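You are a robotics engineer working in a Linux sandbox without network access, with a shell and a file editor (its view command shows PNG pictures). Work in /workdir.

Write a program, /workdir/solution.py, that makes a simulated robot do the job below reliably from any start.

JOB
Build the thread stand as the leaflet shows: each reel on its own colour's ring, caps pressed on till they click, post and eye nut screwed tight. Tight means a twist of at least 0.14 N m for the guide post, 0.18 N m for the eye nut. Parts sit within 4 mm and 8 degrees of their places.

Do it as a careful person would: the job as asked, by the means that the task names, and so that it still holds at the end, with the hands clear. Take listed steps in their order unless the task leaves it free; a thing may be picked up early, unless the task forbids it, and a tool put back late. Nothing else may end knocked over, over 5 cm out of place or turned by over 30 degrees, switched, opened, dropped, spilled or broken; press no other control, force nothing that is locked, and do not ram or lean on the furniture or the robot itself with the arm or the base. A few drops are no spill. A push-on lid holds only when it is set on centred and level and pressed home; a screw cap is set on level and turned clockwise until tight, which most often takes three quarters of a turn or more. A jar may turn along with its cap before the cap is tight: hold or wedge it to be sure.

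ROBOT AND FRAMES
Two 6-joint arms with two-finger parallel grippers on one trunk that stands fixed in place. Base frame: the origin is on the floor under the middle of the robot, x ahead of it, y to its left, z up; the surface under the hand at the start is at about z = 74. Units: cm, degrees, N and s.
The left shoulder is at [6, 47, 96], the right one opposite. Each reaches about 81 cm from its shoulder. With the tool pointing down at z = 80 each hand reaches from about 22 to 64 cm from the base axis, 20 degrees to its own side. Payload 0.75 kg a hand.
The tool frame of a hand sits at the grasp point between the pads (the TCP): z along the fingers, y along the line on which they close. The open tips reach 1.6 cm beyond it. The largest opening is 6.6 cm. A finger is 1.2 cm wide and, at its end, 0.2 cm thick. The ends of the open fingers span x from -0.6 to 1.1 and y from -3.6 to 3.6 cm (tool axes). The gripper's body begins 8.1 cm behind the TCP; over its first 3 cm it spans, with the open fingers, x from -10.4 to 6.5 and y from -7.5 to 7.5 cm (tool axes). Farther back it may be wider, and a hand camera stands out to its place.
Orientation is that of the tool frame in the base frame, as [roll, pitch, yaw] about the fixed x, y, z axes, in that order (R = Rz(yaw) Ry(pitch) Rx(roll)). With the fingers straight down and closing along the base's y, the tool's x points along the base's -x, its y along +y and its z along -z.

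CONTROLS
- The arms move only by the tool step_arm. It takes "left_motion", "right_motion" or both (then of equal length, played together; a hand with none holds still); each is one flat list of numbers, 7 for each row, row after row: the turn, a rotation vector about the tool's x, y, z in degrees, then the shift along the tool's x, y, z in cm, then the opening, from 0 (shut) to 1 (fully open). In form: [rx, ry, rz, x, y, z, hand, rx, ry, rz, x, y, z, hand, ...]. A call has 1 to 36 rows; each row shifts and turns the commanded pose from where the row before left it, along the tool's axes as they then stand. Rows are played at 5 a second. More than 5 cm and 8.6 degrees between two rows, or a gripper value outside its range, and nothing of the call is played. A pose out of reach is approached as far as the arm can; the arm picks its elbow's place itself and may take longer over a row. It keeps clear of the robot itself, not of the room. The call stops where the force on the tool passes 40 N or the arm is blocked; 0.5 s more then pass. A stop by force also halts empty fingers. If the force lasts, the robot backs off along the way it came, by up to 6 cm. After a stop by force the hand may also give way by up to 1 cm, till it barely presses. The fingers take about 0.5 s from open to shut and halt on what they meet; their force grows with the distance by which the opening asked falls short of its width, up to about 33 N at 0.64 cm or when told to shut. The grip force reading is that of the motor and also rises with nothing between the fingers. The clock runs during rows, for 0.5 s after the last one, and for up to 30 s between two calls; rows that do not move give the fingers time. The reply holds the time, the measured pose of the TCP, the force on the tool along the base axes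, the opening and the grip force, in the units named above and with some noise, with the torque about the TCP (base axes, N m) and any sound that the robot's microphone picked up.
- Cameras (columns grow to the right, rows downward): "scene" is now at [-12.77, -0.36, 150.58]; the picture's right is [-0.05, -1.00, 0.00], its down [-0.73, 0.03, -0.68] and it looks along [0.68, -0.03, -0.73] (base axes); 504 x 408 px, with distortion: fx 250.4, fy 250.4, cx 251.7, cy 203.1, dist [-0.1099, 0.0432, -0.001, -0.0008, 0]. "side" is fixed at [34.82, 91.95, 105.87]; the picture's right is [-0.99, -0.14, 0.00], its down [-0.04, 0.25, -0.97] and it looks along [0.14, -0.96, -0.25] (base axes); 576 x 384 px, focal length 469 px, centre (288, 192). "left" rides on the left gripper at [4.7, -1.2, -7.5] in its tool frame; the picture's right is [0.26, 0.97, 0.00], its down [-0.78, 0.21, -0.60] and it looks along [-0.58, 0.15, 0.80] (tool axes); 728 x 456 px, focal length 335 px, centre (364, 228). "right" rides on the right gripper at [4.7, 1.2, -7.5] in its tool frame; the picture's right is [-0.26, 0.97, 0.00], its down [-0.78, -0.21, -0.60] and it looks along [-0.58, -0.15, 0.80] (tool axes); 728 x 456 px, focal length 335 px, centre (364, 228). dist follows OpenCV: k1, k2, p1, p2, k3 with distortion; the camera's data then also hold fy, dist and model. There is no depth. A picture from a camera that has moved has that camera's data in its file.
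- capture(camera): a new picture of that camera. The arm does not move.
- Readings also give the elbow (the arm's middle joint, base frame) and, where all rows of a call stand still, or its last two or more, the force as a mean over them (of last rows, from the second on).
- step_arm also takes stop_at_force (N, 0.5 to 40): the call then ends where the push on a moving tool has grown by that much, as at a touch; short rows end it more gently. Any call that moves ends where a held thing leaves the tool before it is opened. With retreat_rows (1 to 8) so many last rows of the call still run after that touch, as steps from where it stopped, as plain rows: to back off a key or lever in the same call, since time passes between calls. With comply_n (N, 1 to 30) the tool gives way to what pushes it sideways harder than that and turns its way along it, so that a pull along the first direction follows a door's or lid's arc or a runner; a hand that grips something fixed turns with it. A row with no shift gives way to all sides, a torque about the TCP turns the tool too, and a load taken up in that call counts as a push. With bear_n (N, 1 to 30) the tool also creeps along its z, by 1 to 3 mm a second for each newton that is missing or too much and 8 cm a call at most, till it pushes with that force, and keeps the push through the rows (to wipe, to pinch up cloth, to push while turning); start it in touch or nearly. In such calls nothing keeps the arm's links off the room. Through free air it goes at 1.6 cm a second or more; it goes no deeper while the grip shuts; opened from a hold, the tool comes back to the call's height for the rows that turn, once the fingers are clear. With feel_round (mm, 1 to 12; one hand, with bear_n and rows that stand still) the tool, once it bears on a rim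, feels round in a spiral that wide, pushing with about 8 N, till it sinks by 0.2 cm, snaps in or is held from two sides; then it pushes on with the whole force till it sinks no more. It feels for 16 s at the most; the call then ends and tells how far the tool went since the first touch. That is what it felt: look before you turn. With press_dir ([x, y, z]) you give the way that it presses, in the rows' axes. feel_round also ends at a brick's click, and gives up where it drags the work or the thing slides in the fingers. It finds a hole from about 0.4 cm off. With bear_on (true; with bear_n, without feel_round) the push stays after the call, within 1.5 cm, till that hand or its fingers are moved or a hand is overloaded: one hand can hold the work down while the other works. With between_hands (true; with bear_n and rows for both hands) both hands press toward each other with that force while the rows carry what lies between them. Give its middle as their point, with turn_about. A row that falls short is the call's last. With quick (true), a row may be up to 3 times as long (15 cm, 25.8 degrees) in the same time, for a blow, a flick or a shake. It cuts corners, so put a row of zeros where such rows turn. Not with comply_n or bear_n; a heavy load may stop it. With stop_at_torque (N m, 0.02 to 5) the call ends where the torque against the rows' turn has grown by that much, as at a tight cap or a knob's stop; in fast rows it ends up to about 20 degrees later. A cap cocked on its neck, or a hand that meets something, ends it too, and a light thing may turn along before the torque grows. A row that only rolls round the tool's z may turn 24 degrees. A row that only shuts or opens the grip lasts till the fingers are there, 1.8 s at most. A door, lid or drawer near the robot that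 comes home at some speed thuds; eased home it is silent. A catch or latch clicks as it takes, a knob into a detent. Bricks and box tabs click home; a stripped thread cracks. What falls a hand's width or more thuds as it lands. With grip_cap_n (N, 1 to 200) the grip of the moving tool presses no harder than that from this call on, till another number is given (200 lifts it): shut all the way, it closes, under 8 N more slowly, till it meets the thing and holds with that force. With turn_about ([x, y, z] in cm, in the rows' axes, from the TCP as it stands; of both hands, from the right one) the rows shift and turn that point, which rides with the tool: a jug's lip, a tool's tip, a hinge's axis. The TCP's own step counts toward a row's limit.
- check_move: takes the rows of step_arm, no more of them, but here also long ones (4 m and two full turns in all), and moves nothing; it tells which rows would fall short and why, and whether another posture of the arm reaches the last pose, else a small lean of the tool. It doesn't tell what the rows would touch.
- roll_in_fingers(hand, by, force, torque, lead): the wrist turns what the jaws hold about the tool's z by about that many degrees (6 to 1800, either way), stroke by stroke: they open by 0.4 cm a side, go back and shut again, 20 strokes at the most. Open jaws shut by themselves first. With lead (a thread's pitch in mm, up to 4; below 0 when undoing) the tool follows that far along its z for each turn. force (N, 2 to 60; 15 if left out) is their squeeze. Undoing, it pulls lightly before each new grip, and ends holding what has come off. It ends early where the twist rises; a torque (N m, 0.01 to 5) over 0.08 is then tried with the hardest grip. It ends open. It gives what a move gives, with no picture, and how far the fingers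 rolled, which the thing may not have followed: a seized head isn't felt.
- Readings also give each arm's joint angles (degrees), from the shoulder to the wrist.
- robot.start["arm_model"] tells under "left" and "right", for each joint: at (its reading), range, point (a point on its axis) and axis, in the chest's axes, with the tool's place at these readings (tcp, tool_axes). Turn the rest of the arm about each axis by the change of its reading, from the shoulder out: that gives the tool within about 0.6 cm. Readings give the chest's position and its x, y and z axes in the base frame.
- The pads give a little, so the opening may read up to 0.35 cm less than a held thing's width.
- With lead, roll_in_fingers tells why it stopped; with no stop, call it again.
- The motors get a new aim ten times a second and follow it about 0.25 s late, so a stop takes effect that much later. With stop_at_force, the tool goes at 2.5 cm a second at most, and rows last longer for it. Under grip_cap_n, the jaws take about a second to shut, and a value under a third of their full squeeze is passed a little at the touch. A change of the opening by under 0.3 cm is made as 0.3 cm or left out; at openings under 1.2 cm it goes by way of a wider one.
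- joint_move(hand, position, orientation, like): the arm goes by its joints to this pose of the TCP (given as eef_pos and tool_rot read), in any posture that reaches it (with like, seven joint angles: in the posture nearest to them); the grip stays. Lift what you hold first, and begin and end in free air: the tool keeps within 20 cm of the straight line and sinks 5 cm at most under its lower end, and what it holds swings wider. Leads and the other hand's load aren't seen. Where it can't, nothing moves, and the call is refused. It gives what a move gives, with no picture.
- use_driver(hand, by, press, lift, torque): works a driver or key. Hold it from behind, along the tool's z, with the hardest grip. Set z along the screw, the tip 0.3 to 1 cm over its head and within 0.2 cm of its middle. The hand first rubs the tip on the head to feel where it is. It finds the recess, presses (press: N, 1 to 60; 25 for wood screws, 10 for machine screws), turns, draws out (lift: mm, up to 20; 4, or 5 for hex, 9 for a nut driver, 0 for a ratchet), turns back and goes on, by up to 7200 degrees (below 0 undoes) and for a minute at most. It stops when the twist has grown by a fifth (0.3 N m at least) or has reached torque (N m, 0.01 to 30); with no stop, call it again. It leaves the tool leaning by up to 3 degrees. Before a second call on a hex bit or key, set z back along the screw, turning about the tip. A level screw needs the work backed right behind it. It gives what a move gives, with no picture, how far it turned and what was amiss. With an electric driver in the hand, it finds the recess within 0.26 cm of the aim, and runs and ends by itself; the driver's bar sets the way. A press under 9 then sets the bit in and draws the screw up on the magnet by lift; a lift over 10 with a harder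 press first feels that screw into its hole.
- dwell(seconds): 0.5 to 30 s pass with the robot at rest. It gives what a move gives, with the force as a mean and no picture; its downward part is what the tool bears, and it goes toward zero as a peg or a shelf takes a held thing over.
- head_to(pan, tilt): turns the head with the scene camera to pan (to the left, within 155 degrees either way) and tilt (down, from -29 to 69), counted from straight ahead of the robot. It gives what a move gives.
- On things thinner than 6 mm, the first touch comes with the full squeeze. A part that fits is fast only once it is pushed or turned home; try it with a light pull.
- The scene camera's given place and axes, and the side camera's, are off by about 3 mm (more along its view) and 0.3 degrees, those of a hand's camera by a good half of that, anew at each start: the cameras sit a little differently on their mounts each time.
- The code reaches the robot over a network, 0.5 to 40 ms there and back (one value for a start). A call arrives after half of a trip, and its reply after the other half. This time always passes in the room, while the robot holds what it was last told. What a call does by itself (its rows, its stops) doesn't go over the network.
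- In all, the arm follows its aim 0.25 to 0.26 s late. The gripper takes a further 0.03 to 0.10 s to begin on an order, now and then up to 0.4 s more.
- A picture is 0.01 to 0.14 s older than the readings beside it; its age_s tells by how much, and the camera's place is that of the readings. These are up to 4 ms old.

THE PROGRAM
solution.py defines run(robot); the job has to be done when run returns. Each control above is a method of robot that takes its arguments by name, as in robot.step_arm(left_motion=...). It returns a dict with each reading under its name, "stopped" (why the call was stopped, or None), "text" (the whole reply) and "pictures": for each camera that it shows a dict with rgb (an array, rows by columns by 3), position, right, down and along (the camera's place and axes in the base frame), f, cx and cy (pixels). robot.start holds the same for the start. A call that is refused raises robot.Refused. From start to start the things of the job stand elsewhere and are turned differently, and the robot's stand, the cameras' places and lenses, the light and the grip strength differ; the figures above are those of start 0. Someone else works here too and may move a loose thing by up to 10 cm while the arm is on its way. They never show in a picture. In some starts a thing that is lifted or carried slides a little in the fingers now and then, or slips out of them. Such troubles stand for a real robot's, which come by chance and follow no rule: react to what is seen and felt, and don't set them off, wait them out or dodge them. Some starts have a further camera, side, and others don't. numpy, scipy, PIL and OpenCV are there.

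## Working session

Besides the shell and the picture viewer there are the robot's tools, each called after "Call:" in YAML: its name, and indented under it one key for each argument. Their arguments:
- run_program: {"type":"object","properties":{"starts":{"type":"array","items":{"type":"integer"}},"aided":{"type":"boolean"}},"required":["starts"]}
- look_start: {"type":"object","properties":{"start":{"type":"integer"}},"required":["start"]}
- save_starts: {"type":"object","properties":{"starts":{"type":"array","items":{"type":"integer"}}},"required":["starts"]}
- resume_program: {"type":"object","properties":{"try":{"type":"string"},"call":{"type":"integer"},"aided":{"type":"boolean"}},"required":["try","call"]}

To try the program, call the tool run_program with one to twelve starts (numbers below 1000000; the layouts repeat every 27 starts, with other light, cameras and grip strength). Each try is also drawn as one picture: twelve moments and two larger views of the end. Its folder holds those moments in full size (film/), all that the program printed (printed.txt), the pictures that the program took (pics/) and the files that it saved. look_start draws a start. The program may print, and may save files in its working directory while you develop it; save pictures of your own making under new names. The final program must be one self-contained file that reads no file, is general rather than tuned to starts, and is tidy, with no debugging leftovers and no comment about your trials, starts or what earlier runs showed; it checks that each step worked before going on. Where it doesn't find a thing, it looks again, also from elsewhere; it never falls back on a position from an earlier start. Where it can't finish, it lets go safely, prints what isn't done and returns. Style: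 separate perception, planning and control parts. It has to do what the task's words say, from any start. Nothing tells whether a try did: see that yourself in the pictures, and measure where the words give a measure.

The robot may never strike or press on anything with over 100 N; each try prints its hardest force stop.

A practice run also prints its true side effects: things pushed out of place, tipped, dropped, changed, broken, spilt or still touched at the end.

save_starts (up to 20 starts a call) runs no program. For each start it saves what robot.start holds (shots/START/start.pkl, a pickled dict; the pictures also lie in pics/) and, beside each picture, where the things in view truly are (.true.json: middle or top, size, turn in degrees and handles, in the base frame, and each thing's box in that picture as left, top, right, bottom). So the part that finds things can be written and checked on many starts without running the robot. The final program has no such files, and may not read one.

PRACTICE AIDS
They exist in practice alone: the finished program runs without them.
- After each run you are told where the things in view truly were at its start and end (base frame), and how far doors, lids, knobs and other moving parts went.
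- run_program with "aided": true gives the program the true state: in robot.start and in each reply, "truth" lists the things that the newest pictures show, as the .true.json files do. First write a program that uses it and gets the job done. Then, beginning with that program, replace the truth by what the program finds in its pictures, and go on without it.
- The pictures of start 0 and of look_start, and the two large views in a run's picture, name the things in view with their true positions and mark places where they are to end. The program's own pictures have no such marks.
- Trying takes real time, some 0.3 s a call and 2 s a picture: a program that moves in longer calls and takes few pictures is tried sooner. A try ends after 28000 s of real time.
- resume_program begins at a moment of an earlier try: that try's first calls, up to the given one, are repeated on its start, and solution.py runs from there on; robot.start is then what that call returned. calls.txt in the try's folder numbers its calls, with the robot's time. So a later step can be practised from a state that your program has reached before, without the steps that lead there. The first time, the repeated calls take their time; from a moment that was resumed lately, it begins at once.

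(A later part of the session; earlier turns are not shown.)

```bash
cd /workdir; cat src/a_head.py src/b_kin.py src/m_hand.py
```

```text
"""Builds the thread stand with a two-armed robot.

Units are cm, radians (degrees where named so) and newtons.  The file has five
parts: kinematics, shapes, perception, planning and control; the job is at the end.
"""
import collections
import copy
import functools
import itertools
import math

import cv2
import numpy as np
from numpy.lib.stride_tricks import sliding_window_view
from scipy.optimize import least_squares
from scipy.spatial import ConvexHull
from scipy.spatial.transform import Rotation

UP = np.array([0.0, 0.0, 1.0])
SIDES = ("left", "right")


class Trouble(Exception):
    """A step didn't work."""


# =============================================================================
# Kinematics
# =============================================================================

def unit(v):
    return v / np.linalg.norm(v, axis=-1, keepdims=True)


def exp_rot(w):
    return Rotation.from_rotvec(w).as_matrix()


def log_rot(R):
    return Rotation.from_matrix(R).as_rotvec()


def rot_y(a):
    c, s = np.cos(a), np.sin(a)
    o = np.zeros_like(c)
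    return np.stack([c, o, s, o, o + 1, o, -s, o, c], -1).reshape(*o.shape, 3, 3)


def rot_z(a):
    c, s = np.cos(a), np.sin(a)
    o = np.zeros_like(c)
    return np.stack([c, -s, o, s, c, o, o, o, o + 1], -1).reshape(*o.shape, 3, 3)


def inverse(R):
    return np.swapaxes(R, -1, -2)


def level(heading):
    """The level direction with this heading."""
    return rot_z(heading)[..., 0]


def angle_between(a, b):
    return math.acos(np.clip(unit(a) @ unit(b), -1, 1))


def frame_about(axis):
    """Axes whose z is the given one and whose y lies level."""
    y = unit(np.cross(UP, axis)) if abs(axis[2]) < 0.9999 else unit(np.cross(axis, [1.0, 0, 0]))
    return np.array([np.cross(y, axis), y, axis]).T


def turn_onto(a, b):
    """The least turn that takes direction a to direction b."""
    normal = np.cross(a, b)
    return exp_rot(normal * angle_between(a, b) / max(np.linalg.norm(normal), 1e-9))


def tool_rot(heading, lean):
    """Fingers down, then leaning so that they point toward the heading."""
    return rot_z(heading) @ rot_y(np.pi - lean)


def grid(*ranges):
    """Every combination of the values, as one flat array for each range."""
    return [g.ravel() for g in np.meshgrid(*ranges, indexing="ij")]


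def picture_axes(picture):
    u, _, vt = np.linalg.svd(np.array([picture["right"], picture["down"], picture["along"]]).T)
    return u @ vt


def tool_reading(reply, side):
    R = Rotation.from_euler("xyz", reply[side + "_tool_rot"], degrees=True).as_matrix()
    return np.array(reply[side + "_eef_pos"]), R


class Chain:
    """One arm.  Joint vectors, single or stacked, hold what the motors read; `error`
    holds how the real arm differs: 6 joint zeros, the shoulder's shift (3) and tilt (2),
    and the hand camera's shift (3) and turn (3) on its mount."""

    ELBOW_BEND = math.atan2(6, 30)
    LOW = np.radians([-100, -90, 26, -150, 14, -165])
    HIGH = np.radians([100, 68, 160, 150, 120, 165])

    def __init__(self, start, side):
        model = start["arm_model"][side]
        point = np.array(model["point"])
        self.shoulder = point[1] + start["chest position"]
        self.upper = np.linalg.norm(point[3] - point[1])
        self.fore = np.linalg.norm(point[5] - point[3])
        self.hand = np.linalg.norm(model["tcp"] - point[5])
        self.error = np.zeros(17)
        p, R = tool_reading(start, side)
        eye = start["pictures"][side]
        self.eye_at = R.T @ (eye["position"] - p)
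        self.eye_rot = R.T @ picture_axes(eye)

    def ideal_links(self, q):
        """Elbow, wrist, TCP and tool axes of the ideal arm."""
        A = rot_z(q[..., 0])
        elbow = self.shoulder + self.upper * (A @ rot_y(q[..., 1] + self.ELBOW_BEND))[..., 2]
        A = A @ rot_y(q[..., 1] + q[..., 2])
        wrist = elbow + self.fore * A[..., 2]
        R = A @ rot_z(q[..., 3]) @ rot_y(q[..., 4]) @ rot_z(q[..., 5])
        return elbow, wrist, wrist + self.hand * R[..., 2], R

    def ideal_pose(self, q):
        return self.ideal_links(q)[2:]

    def ideal_joints(self, p, R):
        """Inverse kinematics of the ideal arm; beyond its reach the arm is stretched out."""
        x, y, z = np.moveaxis(p - self.hand * R[..., 2] - self.shoulder, -1, 0)
        cosine = (x * x + y * y + z * z - self.upper ** 2 - self.fore ** 2) / (2 * self.upper * self.fore)
        bend = np.arccos(np.clip(cosine, -1, 1))
        q1 = np.arctan2(y, x)
        q2 = (np.arctan2(np.hypot(x, y), z) - self.ELBOW_BEND
              - np.arctan2(self.fore * np.sin(bend), self.upper + self.fore * np.cos(bend)))
        q3 = bend + self.ELBOW_BEND
        M = inverse(rot_z(q1) @ rot_y(q2 + q3)) @ R
        return np.stack([q1, q2, q3, np.arctan2(M[..., 1, 2], M[..., 0, 2]),
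                         np.arccos(np.clip(M[..., 2, 2], -1, 1)), np.arctan2(M[..., 2, 1], -M[..., 2, 0])], -1)

    def pose(self, q, error=None):
        """Where the tool truly is at these readings."""
        e = self.error if error is None else error
        p, R = self.ideal_pose(q + e[:6])
        tilt = exp_rot([e[9], e[10], 0])
        return self.shoulder + e[6:9] + (p - self.shoulder) @ tilt.T, tilt @ R

    def eye(self, q, error=None):
        """Where the hand camera truly is at these readings."""
        e = self.error if error is None else error
        p, R = self.pose(q, e)
        return p + R @ (self.eye_at + e[11:14]), R @ exp_rot(e[14:17]) @ self.eye_rot

    def solve(self, p, R):
        """The readings that truly put the tool there; see `allows`."""
        e = self.error
        tilt = exp_rot([-e[9], -e[10], 0])
        return self.ideal_joints(self.shoulder + (p - self.shoulder - e[6:9]) @ tilt.T, tilt @ R) - e[:6]

    def slack(self, q):
        """How far the joints are from their limits; below 0 the pose is not to be had."""
        return np.minimum(q - self.LOW, self.HIGH - q).min(-1)

    def jacobian(self, q, point):
        """Shift of a point that rides with the tool, and the tool's turn, per joint."""
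        q = q + self.error[:6]
        elbow, wrist, _, R = self.ideal_links(q)
        A = rot_z(q[0])
        B = A @ rot_y(q[1] + q[2]) @ rot_z(q[3])
        axes = np.array([UP, A[:, 1], A[:, 1], B[:, 2], B[:, 1], R[:, 2]])
        pivots = np.array([self.shoulder, self.shoulder, elbow, wrist, wrist, wrist]) + self.error[6:9]
        return np.vstack([np.cross(axes, point - pivots).T, axes.T])


# =============================================================================
# Control
# =============================================================================

class Hand:
    """Moves one arm so that the real tool, not the read one, gets where it is sent."""

    FRICTION = np.radians([0.2, 0.6, 0.55, 0.3, 0.15, 0.4])   # how far a moving joint trails its aim
    RUN_UP = np.radians([0.2, 0.5, 0.5, 0.3, -0.5, 0.3])       # a move that is sure to free each joint
    STIFFNESS = np.array([43, 265, 227, 10.4, 37, 10.4])       # N m per radian

    def __init__(self, robot, side):
        self.robot, self.side = robot, side
        self.chain = Chain(robot.start, side)
        self.sag = np.zeros(6)          # aim minus reading, friction apart
        self.held = None                # the part between the fingers, in the tool frame
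        self.sounds = ""
        self.take(robot.start, rebase=True)
        self.opening = self.width

    @property
    def width(self):
        return self.reply[self.side + "_grip_width"]

    @property
    def force(self):
        return np.array(self.reply.get(self.side + "_mean force", self.reply[self.side + "_ft_force"]))

    @property
    def aim(self):
        """What the motors are told."""
        return self.chain.ideal_joints(*self.command)

    def pose(self):
        return self.chain.pose(self.q)

    def place(self, point):
        """Where a point of the tool is."""
        p, R = self.pose()
        return p + R @ point

    def has_part(self):
        """Are the fingers as far apart as the part that they should hold is wide?"""
        return self.held is not None and abs(self.width - 2 * self.held.shape.radius + 0.1) < 0.35

    def solids(self):
        """The whole arm, roughly."""
        elbow, wrist, _, _ = self.chain.ideal_links(self.q + self.chain.error[:6])
        hand = [block.placed(*self.pose()) for block in Gripper.fingers(self.width) + Gripper.BODY]
        return [link(self.chain.shoulder, elbow, 7), link(elbow, wrist, 5), *hand]

    def take(self, reply, rebase=False):
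        """Take in a reply's readings; after a stop the aim starts anew from them."""
        self.reply = reply
        self.sounds += " ".join(line for line in reply["text"].splitlines() if line.startswith("heard"))
        self.q = self.chain.ideal_joints(*tool_reading(reply, self.side))
        if rebase or reply["stopped"] or "out of reach" in reply["text"]:
            self.goal = self.q.copy()   # where the joints should be
            self.command = self.chain.ideal_pose(self.q)
            self.way = np.zeros(6)      # the way each joint moved last
            return False
        return True

    def look(self):
        picture = self.robot.capture(camera=self.side)["pictures"][self.side]
        R = picture_axes(picture) @ self.chain.eye_rot.T
        self.q = self.chain.ideal_joints(picture["position"] - R @ self.chain.eye_at, R)
        return HandView(picture, self.chain, self.q, self.width)

    def play(self, aims, rest=0, **options):
        """One row for each aim, more where a row would be too long.  Rows count in hundredths."""
        opening = min(1.0, max(0.0, self.opening / Gripper.WIDEST))
        rows, after = [], []
        p, R = self.command
        for goal, axes in zip(*self.chain.ideal_pose(np.reshape(aims, (-1, 6)))):
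            count = int(max(np.linalg.norm(goal - p) / 4.8, np.degrees(np.linalg.norm(log_rot(R.T @ axes))) / 8.4)) + 1
            for left in range(count, 0, -1):
                turn, shift = np.round([np.degrees(log_rot(R.T @ axes)) / left, R.T @ (goal - p) / left], 2)
                p, R = p + R @ shift, R @ exp_rot(np.radians(turn))
                rows.append([*turn, *shift, opening])
                after.append((p, R))
        rows += [[0, 0, 0, 0, 0, 0, opening]] * rest
        after += [(p, R)] * rest
        for batch in np.array_split(np.arange(len(rows)), math.ceil(len(rows) / 36)):
            motion = [float(v) for k in batch for v in rows[k]]
            try:
                reply = self.robot.step_arm(**{self.side + "_motion": motion}, **options)
            except self.robot.Refused as refusal:
                raise Trouble(f"the {self.side} hand's move was refused: {refusal}") from refusal
            self.command = after[batch[-1]]
            if not self.take(reply):
                raise Trouble(f"the {self.side} hand stopped: {reply['stopped'] or 'out of reach'}")

    def follow(self, path, rest=1, free=True, **options):
        """Go through these joint vectors, leading each joint by its friction."""
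        aims, moved = [], np.zeros(6)
        for q in path:
            step = q - self.goal
            moved = np.where(step * moved >= 0, moved + step, step)
            self.way = np.clip(self.way + step / np.radians(0.05), -1, 1)
            self.goal = q.copy()
            aims.append(q + self.sag + self.FRICTION * self.way)
        self.play(aims, rest, **options)
        if free:
            sure = np.abs(moved) > np.radians(1.0)
            self.sag = self.sag + np.clip(self.goal - self.q, -0.01, 0.01) * np.where(sure, 0.5, 0.0)

    def travel(self, room, q, margin):
        """Go to these joints over whatever is in the way."""
        for gap in (margin, 0.7 * margin, 0.4 * margin):
            legs = route(self.chain, room, self.goal, q, max(self.opening, self.width), self.held, gap)
            if legs:
                break
        else:
            raise Trouble(f"the {self.side} hand found no free way")
        legs = [leg for leg in legs if np.abs(leg[-1] - leg[0]).max() > 1e-3]
        if legs:
            self.follow(np.vstack(legs), free=False)
            for _ in range(2):
                miss = np.clip(self.goal - self.q, -0.04, 0.04)
                self.sag = self.sag + 0.8 * miss
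                if np.linalg.norm(self.pose()[0] - self.chain.pose(self.goal)[0]) < 0.6:
                    break
                self.way = np.where(np.abs(miss) > 0.005, np.sign(miss), self.way)
                self.follow([self.goal], free=False)

    def line(self, p, R=None, step=2.5, **options):
        """Straight line of the TCP, `step` cm a row."""
        p0, R0 = self.chain.pose(self.goal)
        turn = log_rot(R0.T @ (R0 if R is None else R))
        n = int(max(np.linalg.norm(p - p0) / step, np.degrees(np.linalg.norm(turn)) / 7)) + 1
        t = np.arange(1, n + 1)[:, None] / n
        self.follow(self.joints_for(p0 + (p - p0) * t, R0 @ exp_rot(turn * t)), **options)

    def turn(self, point, at, angle, sink=0.0, **options):
        """Turn clockwise about the upright through `at`, keeping a point of the tool there."""
        self.follow(self.joints_for(*turning(self.chain.pose(self.goal)[1], point, at, angle, sink)), **options)

    def joints_for(self, p, R):
        q = self.chain.solve(p, R)
        if np.min(self.chain.slack(q)) < min(0.0, self.chain.slack(self.goal)) - 0.12:
            raise Trouble(f"the {self.side} hand doesn't reach there")
        return q

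    def trim(self, p, R, point, tolerance=0.05, height=0.2, slide=UP, tries=9):
        """Bring a point of the tool to where it is at the pose p, R, or up to `height` above
        or below that along `slide`.  Joints stick when they are sent only a little way, so
        each try backs off upward and comes anew.  True if it got there."""
        self.goal, sag = self.joints_for(p, R), self.sag
        for k in range(tries + 1):
            miss = p + R @ point - self.place(point)
            if np.linalg.norm(miss - slide * miss[2] / slide[2]) < tolerance * (1 + k / 6) and abs(miss[2]) < height:
                return True
            if k < tries:
                self.way = np.sign(self.RUN_UP)
                near, far = self.FRICTION * self.way, -self.FRICTION * self.way - self.RUN_UP
                self.play(self.goal + self.sag + np.vstack([far, np.linspace(far, near, 3)]), 1)
                self.sag = np.clip(self.sag + 0.6 * (self.goal - self.q), sag - 0.015, sag + 0.015)
        self.sag = sag
        return False

    def dip(self, point):
        """How a point of the tool moves, per cm that it sinks, when the shoulder alone is lowered."""
        way = self.chain.jacobian(self.q, self.place(point))[:3, 1]
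        return way / -way[2]

    def peck(self, point, z):
        """Lower a point of the tool to that height, or onto what is in the way, with a few
        newtons.  One joint alone does it, so that friction can't bend the way."""
        self.goal, self.way = self.q.copy(), np.eye(6)[1]
        at = self.place(point)
        self.goal[1] += (z - at[2]) / self.chain.jacobian(self.q, at)[2, 1]
        aims = np.linspace(self.q, self.goal, 4)[1:] + self.sag + self.FRICTION * self.way
        self.play(aims, 1)

    def load(self, point, force):
        """The lead that the joints need to push with that force at a point of the tool."""
        return self.chain.jacobian(self.q, self.place(point))[:3].T @ force / 100 / self.STIFFNESS

    def bear(self, point, z, force, done, step):
        """Take a point of the tool straight down toward that height, pushing harder
        where it sticks, until it stays with that force or `done` says so."""
        R = self.chain.pose(self.goal)[1]
        line, drift, push, stays = self.place(point)[:2], np.zeros(2), 0.0, 0
        for _ in range(int((self.place(point)[2] - z) / step) + 14):
            before = self.place(point)
            sink = np.clip(before[2] - z, 0.1, step)
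            self.goal = self.joints_for(np.r_[line + drift, before[2] - sink] - R @ point, R)
            self.way = np.clip((self.goal - self.q) / np.radians(0.1), -1, 1)
            self.play([self.goal + self.sag + self.FRICTION * self.way + self.load(point, -push * UP)], 1)
            after = self.place(point)
            drift = np.clip(drift + 0.5 * (line - after[:2]), -0.3, 0.3)
            stuck = before[2] - after[2] < 0.4 * step
            stays = stays + 1 if stuck and push >= force else 0
            if done() or after[2] < z - 0.45 or stays > (after[2] > z + 0.2):
                break
            push = min(force, push + 4.0 * stuck)

    def draw(self, point, R, goal, tolerance):
        """Pull a gripped thing along until a point of the tool is at the goal."""
        start = self.place(point)
        lead = np.zeros(3)
        for _ in range(int(np.linalg.norm(goal - start)) + 14):
            at = self.place(point)
            if np.linalg.norm((goal - at)[:2]) < tolerance:
                return
            along = unit(goal - start)
            ahead = start + along * min((at - start) @ along + 1.2, np.linalg.norm(goal - start))
            self.goal = self.chain.solve(ahead + lead - R @ point, R)
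            self.play(np.linspace(self.aim, self.goal + self.sag, 3)[1:])
            lead = lead + 0.6 * (ahead - self.place(point)) * [1, 1, 0]
            if np.linalg.norm(lead) > 7:
                break
        raise Trouble("the thing that is being drawn is stuck")

    def relax(self):
        """Stop pushing, and stay."""
        self.goal, self.way = self.q.copy(), np.zeros(6)
        self.play([self.goal + self.sag], 1)

    def grip(self, opening, force=200):
        self.opening = opening
        self.play([], 4 if force > 30 else 7, grip_cap_n=force)
        return self.width

    def twist(self):
        """The torque with which the hand turns clockwise, the wrist's friction included."""
        first = np.array(self.reply[self.side + "_moment"])
        self.play([], 1)
        return -(first + self.reply[self.side + "_moment"]) @ self.chain.ideal_pose(self.q)[1][:, 2] / 2
```

```bash
cd /workdir; cat src/p_job.py src/q_work.py
```

```text
# =============================================================================
# The job
# =============================================================================

class Scout:
    """Both hands, what they know of the bench, and how they find out."""

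    def __init__(self, robot):
        self.robot = robot
        self.hands = [Hand(robot, side) for side in SIDES]
        self.chains = [hand.chain for hand in self.hands]
        self.calibration = Calibration(dict(zip(SIDES, self.chains)))
        self.bench = None
        self.album = []     # the hands' pictures of the survey
        self.whim = np.random.default_rng(0)    # so that a second look isn't from where the first one was

    def room(self, *without):
        return Room(self.bench.solids(*without))

    def airspace(self):
        return Room(self.bench.solids() + self.bench.doubtful())

    def parked(self, hand):
        return hand.chain.ideal_joints(hand.chain.shoulder * [1, 1.08, 1] + [25, 0, 8], tool_rot(0.0, 0.0))

    def is_parked(self, hand):
        return np.abs(hand.goal - self.parked(hand)).max() < 0.1

    def park(self, *hands):
        for hand in hands:
            if not self.is_parked(hand):
                hand.travel(self.airspace(), self.parked(hand), 3)

    def move(self, hand, q, margin=2.5):
        """One hand works at a time, while the other waits at its side of the table."""
        self.park(*[other for other in self.hands if other is not hand])
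        hand.travel(self.airspace(), q, margin)

    def overview(self):
        picture = self.robot.capture(camera="scene")["pictures"]["scene"]
        return View(picture, picture["position"], picture_axes(picture), [s for h in self.hands for s in h.solids()])

    def find_bench(self):
        for hand in self.hands:
            up = rising(hand.chain, hand.goal, max(0.0, 106 - hand.pose()[0][2]))
            hand.opening = Gripper.WIDEST
            hand.follow(np.vstack([up, between(hand.chain, up[-1], self.parked(hand))]))
        for pan, tilt in ((0, 50), (12, 44), (-12, 56)):
            self.robot.head_to(pan=pan, tilt=tilt)
            view = self.overview()
            mat, base = find_mat(view), find_base(view, WORK_MIDDLE, WORK_HALF)
            if mat and base:
                Fit(base, [view], [], [0.5, 0.5, 0.01, 0.001, 0.001, 0.05], (4, 3))
                self.bench = Bench(mat, base, find_leaflet(view, mat))
                self.bench.loose = self.bench.stocked()
                return
        raise Trouble("the kit isn't to be seen")

    def sight_base(self, view, doubt):
        """Fit the base's rings in a hand's picture; `doubt` is how far off it may seem to be."""
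        base = self.bench.base
        yaw = math.atan2(base.rot[1, 0], base.rot[0, 0])
        seen = find_base(view, base.at[:2], (10 + doubt, 10 + doubt), np.arange(-doubt, doubt + 0.1, 1.0),
                         yaw + np.radians(np.arange(-2 * doubt, 2 * doubt + 1, 3)))
        if seen is None:
            return None
        fit = Fit(seen, [view], self.bench.screens(base), [2, 2, 2, 0.1, 0.1, 0.1], (10, 7, 5, 3, 2, 2))
        return fit if fit.support > 0.6 and fit.count > 150 else None

    def calibrate(self, hand):
        """Look at the base from postures that differ widely, the first ones from well above it."""
        for distances, margin, doubt in (((32, 38), 7, 6), ((20, 26, 32), 3, 2)):
            choices = viewpoints(hand.chain, self.airspace(), self.bench.base.at, distances, margin)
            choices = choices[np.abs(choices[:, 3]) < 1.5]
            for q in unlike(choices, hand.goal, 7) if doubt < 6 else choices[np.argsort(effort(hand.goal, choices))[:12:6]]:
                self.move(hand, q, margin)
                self.album.append(hand.look())
                fit = self.sight_base(self.album[-1], doubt)
                if fit:
                    self.calibration.add(hand.side, self.album[-1], fit)
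                    self.bench.base = self.calibration.base
        if len(self.calibration.sightings[hand.side]) < 5:
            raise Trouble(f"the {hand.side} hand can't make out the base")

    def refine_mat(self):
        bench = self.bench
        others = [part for part in bench.loose if part.shape not in (SPINDLE, POST)]
        Fit(bench.mat, [view.update() for view in self.album], bench.screens(), [0.7, 0.7, 0.01, 0.001, 0.001, 0.02], (12, 8, 5, 3))
        bench.loose = bench.stocked() + others

    def look_at(self, place, count=2, distances=(20, 24), slant=0.0):
        """Pictures of a place by one hand, from directions that differ, about `slant` off the upright."""
        room, screens = self.airspace(), [s for s in self.bench.screens() if s.gap(place) > 0.3]
        probes = place + np.vstack([circle(1.2, 0, 6)[0], [0, 0, 0]])
        options = []
        for hand in self.hands:
            q = viewpoints(hand.chain, room, place, distances, 2.5, (-30, -15, 0, 15, 30))
            eyes = np.reshape([hand.chain.eye(one)[0] for one in q], (-1, 3))
            aslant = 3 * np.square(np.arccos(unit(eyes - place)[:, 2]) - slant) + 0.5 * self.whim.random(len(q))
            cost = effort(hand.goal, q) + aslant + 2 * self.is_parked(hand)
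            for i in np.argsort(cost)[:40]:
                hidden = 8 * np.any([screen.hides(probes, eyes[i]) for screen in screens], 0).mean()
                options.append((cost[i] + hidden, hidden + aslant[i] / 2, hand, q[i], unit(eyes[i] - place)))
        views = []
        while options and len(views) < count:
            _, _, hand, q, sight = min(options, key=lambda option: option[0])
            self.move(hand, q)
            views.append(hand.look())
            options = [(effort(q, o[3]) + o[1], *o[1:]) for o in options if o[2] is hand and angle_between(o[4], sight) > 0.33]
        return views

    def showing(self, views, point):
        """Those of the views that have the point well in sight."""
        around = [screen for screen in self.bench.screens() if screen.gap(point) > 1.5]
        return [view for view in views if view.shows(point[None], around, border=35)[0]]

    def recheck(self, views, place):
        """Follow the known parts round a place in these pictures.  Gives those that are gone."""
        bench, gone = self.bench, []
        for part in bench.loose:
            if np.linalg.norm((part.at - place)[:2]) < 12 and self.showing(views, part.at):
                fit = follow_up(part, self.showing(views, part.at), bench)
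                if fit.clear:
                    part.at, part.rot = fit.thing.at, fit.thing.rot
                elif fit.count > 40:
                    gone.append(part)
        bench.loose = [part for part in bench.loose if part not in gone]
        bench.lost += gone
        return gone

    def notice(self, views, place):
        """Bring what is known of the loose parts round a place up to date."""
        bench = self.bench
        leads = [(2, part.kind, part.at) for part in self.recheck(views, place)]
        for view in views:
            search = Search(view, bench, place[:2], (14, 14), 0.25)
            leads += [(value, kind, at) for kind in bench.missing() for value, at in search.spots(kind, 3) if value > 0.2]
        leads += [(0, kind, place) for kind in bench.missing()]
        tried, found = [], []
        for _, kind, at in sorted(leads, key=lambda lead: -lead[0]):
            fresh = all(k != kind or np.linalg.norm(at - a) > 1.2 for k, a in tried)
            if fresh and bench.base.inside(at) < 0 and self.showing(views, at) and all(p.gap(at) > 0.2 for p in bench.loose):
                tried.append((kind, at))
                found.append(identify(kind, self.showing(views, at), bench, at, 1.8))
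        for part in bench.lost:
            if np.linalg.norm((part.at - place)[:2]) < 12:
                if part.shape in (SPINDLE, POST) and part.axis[2] > 0.9:
                    fit = find_standing(part.shape, views, bench, part.along(0), 11)
                    found.append((fit.support * fit.clear, fit.thing))
                if bench.base.inside(place) > -1:
                    found.append(identify(part.kind, views, bench, bench.base.at + UP, 7, on_base=True))
        for score, part in sorted(found, key=lambda entry: -entry[0]):
            if score > 0.45 and part.kind in bench.missing() and not any(map(part.overlaps, bench.parts())):
                bench.add(part)

    def study(self, place):
        views = self.look_at(place)
        if views:
            self.notice(views, place)
        return views

    def hunt(self):
        """Find the parts whose places aren't known: first where the head's camera sees
        their colours, then wherever else they could lie.  Gives the pictures taken."""
        bench, views = self.bench, []
        self.park(*self.hands)
        search = Search(self.overview(), bench, WORK_MIDDLE, WORK_HALF, 0.3)
        leads = [(value, kind, at) for kind in bench.missing() for value, at in search.spots(kind)]
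        leads += [(0.15, part.kind, bench.base.at + UP) for part in bench.lost]
        for x, y in zip(*grid(np.arange(29.0, 68, 12.5), np.arange(-45.0, 46, 15))):
            at = np.array([x, y, Bench.FELT + 1])
            hidden = 1 - search.clear[np.linalg.norm(search.points - at, axis=-1) < 9].mean()
            near = max([1 - np.linalg.norm((part.at - at)[:2]) / 30 for part in bench.lost] + [0])
            if all(sheet.gap(at) > 0 for sheet in bench.leaflet):
                leads.append((0.05 * (hidden + near), None, at))
        last = self.hands[1].pose()[0]
        while bench.missing():
            leads = [(value, kind, at) for value, kind, at in leads
                     if kind is None or kind in bench.missing() and all(part.gap(at) > 1.0 for part in bench.loose)]
            if not leads:
                break
            likely = min(0.5, 0.8 * max(value for value, _, _ in leads))
            lead = min((lead for lead in leads if lead[0] >= likely),
                       key=lambda lead: np.linalg.norm(lead[2] - last) + 40 * (lead[2][1] * last[1] < 0))
            last = lead[2]
            leads = [other for other in leads if np.linalg.norm(other[2] - last) > 2]
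            views += self.study(last)
        return views

    def refit_base(self, views):
        """Follow the base, with all that is on it, to where these pictures show it."""
        base = copy.copy(self.bench.base)
        fit = Fit(base, views, self.bench.screens(self.bench.base) + self.carried(views[-1]),
                  [0.3, 0.3, 0.2, 0.006, 0.006, 0.03], (14, 9, 5, 3, 2))
        if fit.count > 40 and fit.support < 0.45:
            self.relocate_base()
            raise Trouble("the base wasn't where it had been")
        if fit.count > 40:
            self.bench.move_base(base)

    def carried(self, view):
        return [hand.held.placed(*hand.chain.pose(view.q)) for hand in self.hands if hand.held]

    def relocate_base(self):
        self.park(*self.hands)
        view = self.overview()
        base = find_base(view, WORK_MIDDLE, WORK_HALF)
        if base:
            self.bench.move_base(base)
        views = self.look_at(self.bench.base.at + 1.5 * UP, 1, (26, 30))
        fit = views and self.sight_base(views[0], 3)
        if not fit:
            raise Trouble("the base isn't to be seen")
        self.bench.move_base(Base([*fit.thing.at[:2], Bench.BASE_TOP], rot_z(math.atan2(*fit.thing.rot[1::-1, 0]))))

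    def survey(self):
        self.find_bench()
        self.calibration.add_place(self.bench.base, 0.6)
        for hand in self.hands:
            self.calibrate(hand)
        self.refine_mat()
        self.album += self.hunt()
        self.refine_mat()
        return True


class Mover(Scout):
    """Takes things and sets them down."""

    def laden(self):
        """The hand that holds a part, if any."""
        return next((hand for hand in self.hands if hand.held), None)

    def reach_for(self, hand, part, hold, q, room):
        """Bring the open fingers round a part, following it by sight."""
        hand.opening = opening_for(part.shape)
        p, R = hand.chain.pose(q)
        back = standoff(hand.chain, room, self.room(), q, hand.opening, 4.5)
        self.move(hand, hand.chain.solve(p + back, R))
        planned, views = copy.copy(part), []
        for away in (1.8, 0):
            views.append(hand.look())
            fit = follow_up(part, views, self.bench)
            if not fit.clear:
                self.bench.loose.remove(part)
                self.bench.lost.append(part)
                self.study(part.at)
                raise Trouble(f"the {part.shape.name} wasn't where it had been")
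            part.at, part.rot = fit.thing.at, fit.thing.rot
            if np.linalg.norm(part.at - planned.at) > 1.2 or angle_between(part.axis, planned.axis) > 0.25:
                raise Trouble(f"the {part.shape.name} lies otherwise than planned for")
            p, R = tool_for(hold, part, R)
            hand.line(p + away * unit(back), R, 1.2)
        hand.trim(p, R, Gripper.PAD, 0.1, 0.12, tries=5)

    def take(self, hand, part, hold, q, room):
        self.reach_for(hand, part, hold, q, room)
        p, R = hand.pose()
        held = part.placed(-R.T @ p, R.T)
        hand.held = Part(part.shape, held.at * [1, 0, 1], held.axis * [1, 0, 1], part.kind)
        self.bench.loose.remove(part)
        hand.grip(0)
        self.check_grip(hand)
        hand.line(p + 3.5 * UP, R, 1.0)
        self.check_held(hand, hand.look(), 0.15)

    def check_grip(self, hand):
        if not hand.has_part():
            raise Trouble(f"the {hand.held.shape.name} isn't between the fingers as it should be")

    def check_held(self, hand, view, doubt=0.05):
        self.check_grip(hand)
        hand.held = held_in(view, hand.held, doubt)

    def let_go(self, hand):
        """Open the fingers and draw them back from the part.  Gives the part as it was left."""
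        hand.relax()
        part = hand.held.placed(*hand.pose())
        hand.held = None
        hand.grip(opening_for(part.shape))
        self.draw_back(hand, part)
        return part

    def draw_back(self, hand, part):
        p, R = hand.pose()
        back = standoff(hand.chain, self.room(part), Room(self.bench.solids() + [part]), hand.q, hand.opening, 4.5)
        hand.line(p + back, R, 1.2)

    def set_down(self, hand, rest, q):
        p, R = hand.chain.pose(q)
        self.move(hand, hand.chain.solve(p + 2.5 * UP, R))
        self.check_held(hand, hand.look())
        p, R = tool_for(hand.held, rest, R)
        hand.line(p + 0.4 * UP, R, 1.0)
        hand.trim(p + 0.4 * UP, R, hand.held.at, 0.3, 0.2, tries=5)
        hand.peck(hand.held.at, rest.at[2] - 0.45)
        part = self.let_go(hand)
        fit = follow_up(part, [hand.look()], self.bench)
        if fit.clear:
            self.bench.add(fit.thing)
        else:
            self.bench.lost.append(part)
            self.study(part.at)

    def fetch(self, parts, seat, avoid):
        """Take the handiest of the parts.  Gives the hand and the plan for the part."""
        plans = []
        for part in parts:
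            relay = Relay(self.chains, self.bench, part, seat, avoid)
            plans.append((*relay.first(part, direct=len(parts) > 1), part, relay))
        cost, arm, hold, q, part, relay = min(plans, key=lambda plan: plan[0])
        if cost > 2.5 and len(parts) > 1:
            cost, arm, hold, q, part, relay = min(((*r.first(p), p, r) for *_, p, r in plans), key=lambda plan: plan[0])
        if not np.isfinite(cost):
            self.study(part.at)
            raise Trouble(f"no hand can get at the {part.shape.name}")
        self.take(self.hands[arm], part, hold, q, relay.room)
        return self.hands[arm], relay

    def carry(self, parts, seat=None, avoid=None):
        """Bring the held part, or else one of these, a stage on.  Gives the hand and the
        joints for the seat once the part is held so that it can go there."""
        hand = self.laden()
        if hand:
            relay = Relay(self.chains, self.bench, hand.held, seat if seat and seat.kind == hand.held.kind else None, avoid)
        else:
            hand, relay = self.fetch(parts, seat, avoid)
        q, rest = relay.then(hand.chain, hand.held)
        if rest is None:
            return hand, q
        self.set_down(hand, rest, q)
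        return None

    def haul(self, stops):
        """Draw the base over the mat by its stud."""
        bench = self.bench
        room, plans = self.room(bench.base), []
        heading, lean = grid(np.radians(np.arange(0, 360, 15)), np.radians(np.arange(-36, 37, 6)))
        R = tool_rot(heading, lean)
        for hand in self.hands:
            cost = np.abs(lean) + 0.02 * np.linalg.norm(stops[-1] - hand.chain.shoulder)
            for at in (*stops, bench.base.at + 6 * UP, bench.base.at):
                q = hand.chain.solve(at + 0.45 * UP - R @ Gripper.PAD, R)
                cost = cost + np.where(hand.chain.slack(q) > 0.1, 0.05 * np.abs(q[:, 3]), np.inf)
                cost = cost + np.where(room.clearance(hand.chain, q, 2.4, 1.0) > 0.5, 0, np.inf)
            plans.append((cost.min(), hand, R[cost.argmin()]))
        cost, hand, R = min(plans, key=lambda plan: plan[0])
        if not np.isfinite(cost):
            raise Trouble("no hand can draw the base nearer")

        def over_stud(height):
            return bench.base.at + height * UP - R @ Gripper.PAD

        hand.opening = 2.4
        self.move(hand, hand.chain.solve(over_stud(6), R))
        self.refit_base([hand.look()])
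        hand.line(over_stud(0.45), R, 1.2)
        hand.trim(over_stud(0.45), R, Gripper.PAD, 0.1, 0.12, tries=5)
        try:
            if abs(hand.grip(0) - 2 * STUD.radius) > 0.3:
                raise Trouble("the fingers missed the base's stud")
            for stop in stops:
                hand.draw(Gripper.PAD, R, stop + 0.45 * UP, 0.6 if stop is stops[-1] else 1.5)
        finally:
            hand.relax()
            bench.move_base(Base([*hand.place(Gripper.PAD)[:2], Bench.BASE_TOP], bench.base.rot))
            hand.grip(2.4)
            hand.line(hand.pose()[0] + 5 * UP, step=1.5)
            self.relocate_base()

    def bring_base_near(self):
        """The hands can stand upright, as screwing needs, only over the near part of the mat."""
        bench = self.bench
        if is_handy(bench.base.at, self.chains, 1.2):
            return True
        stops = haul_plan(bench, self.chains)
        sweep = sweep_of(bench.base, stops)
        in_the_way = [p for p in bench.loose if p.shape not in (POST, SPINDLE) and sweep(p.dots(1.0)).max() > -1.5]
        if in_the_way or self.laden():
            self.carry(in_the_way[:1], avoid=sweep)
        else:
            self.haul(stops)
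        return False
```

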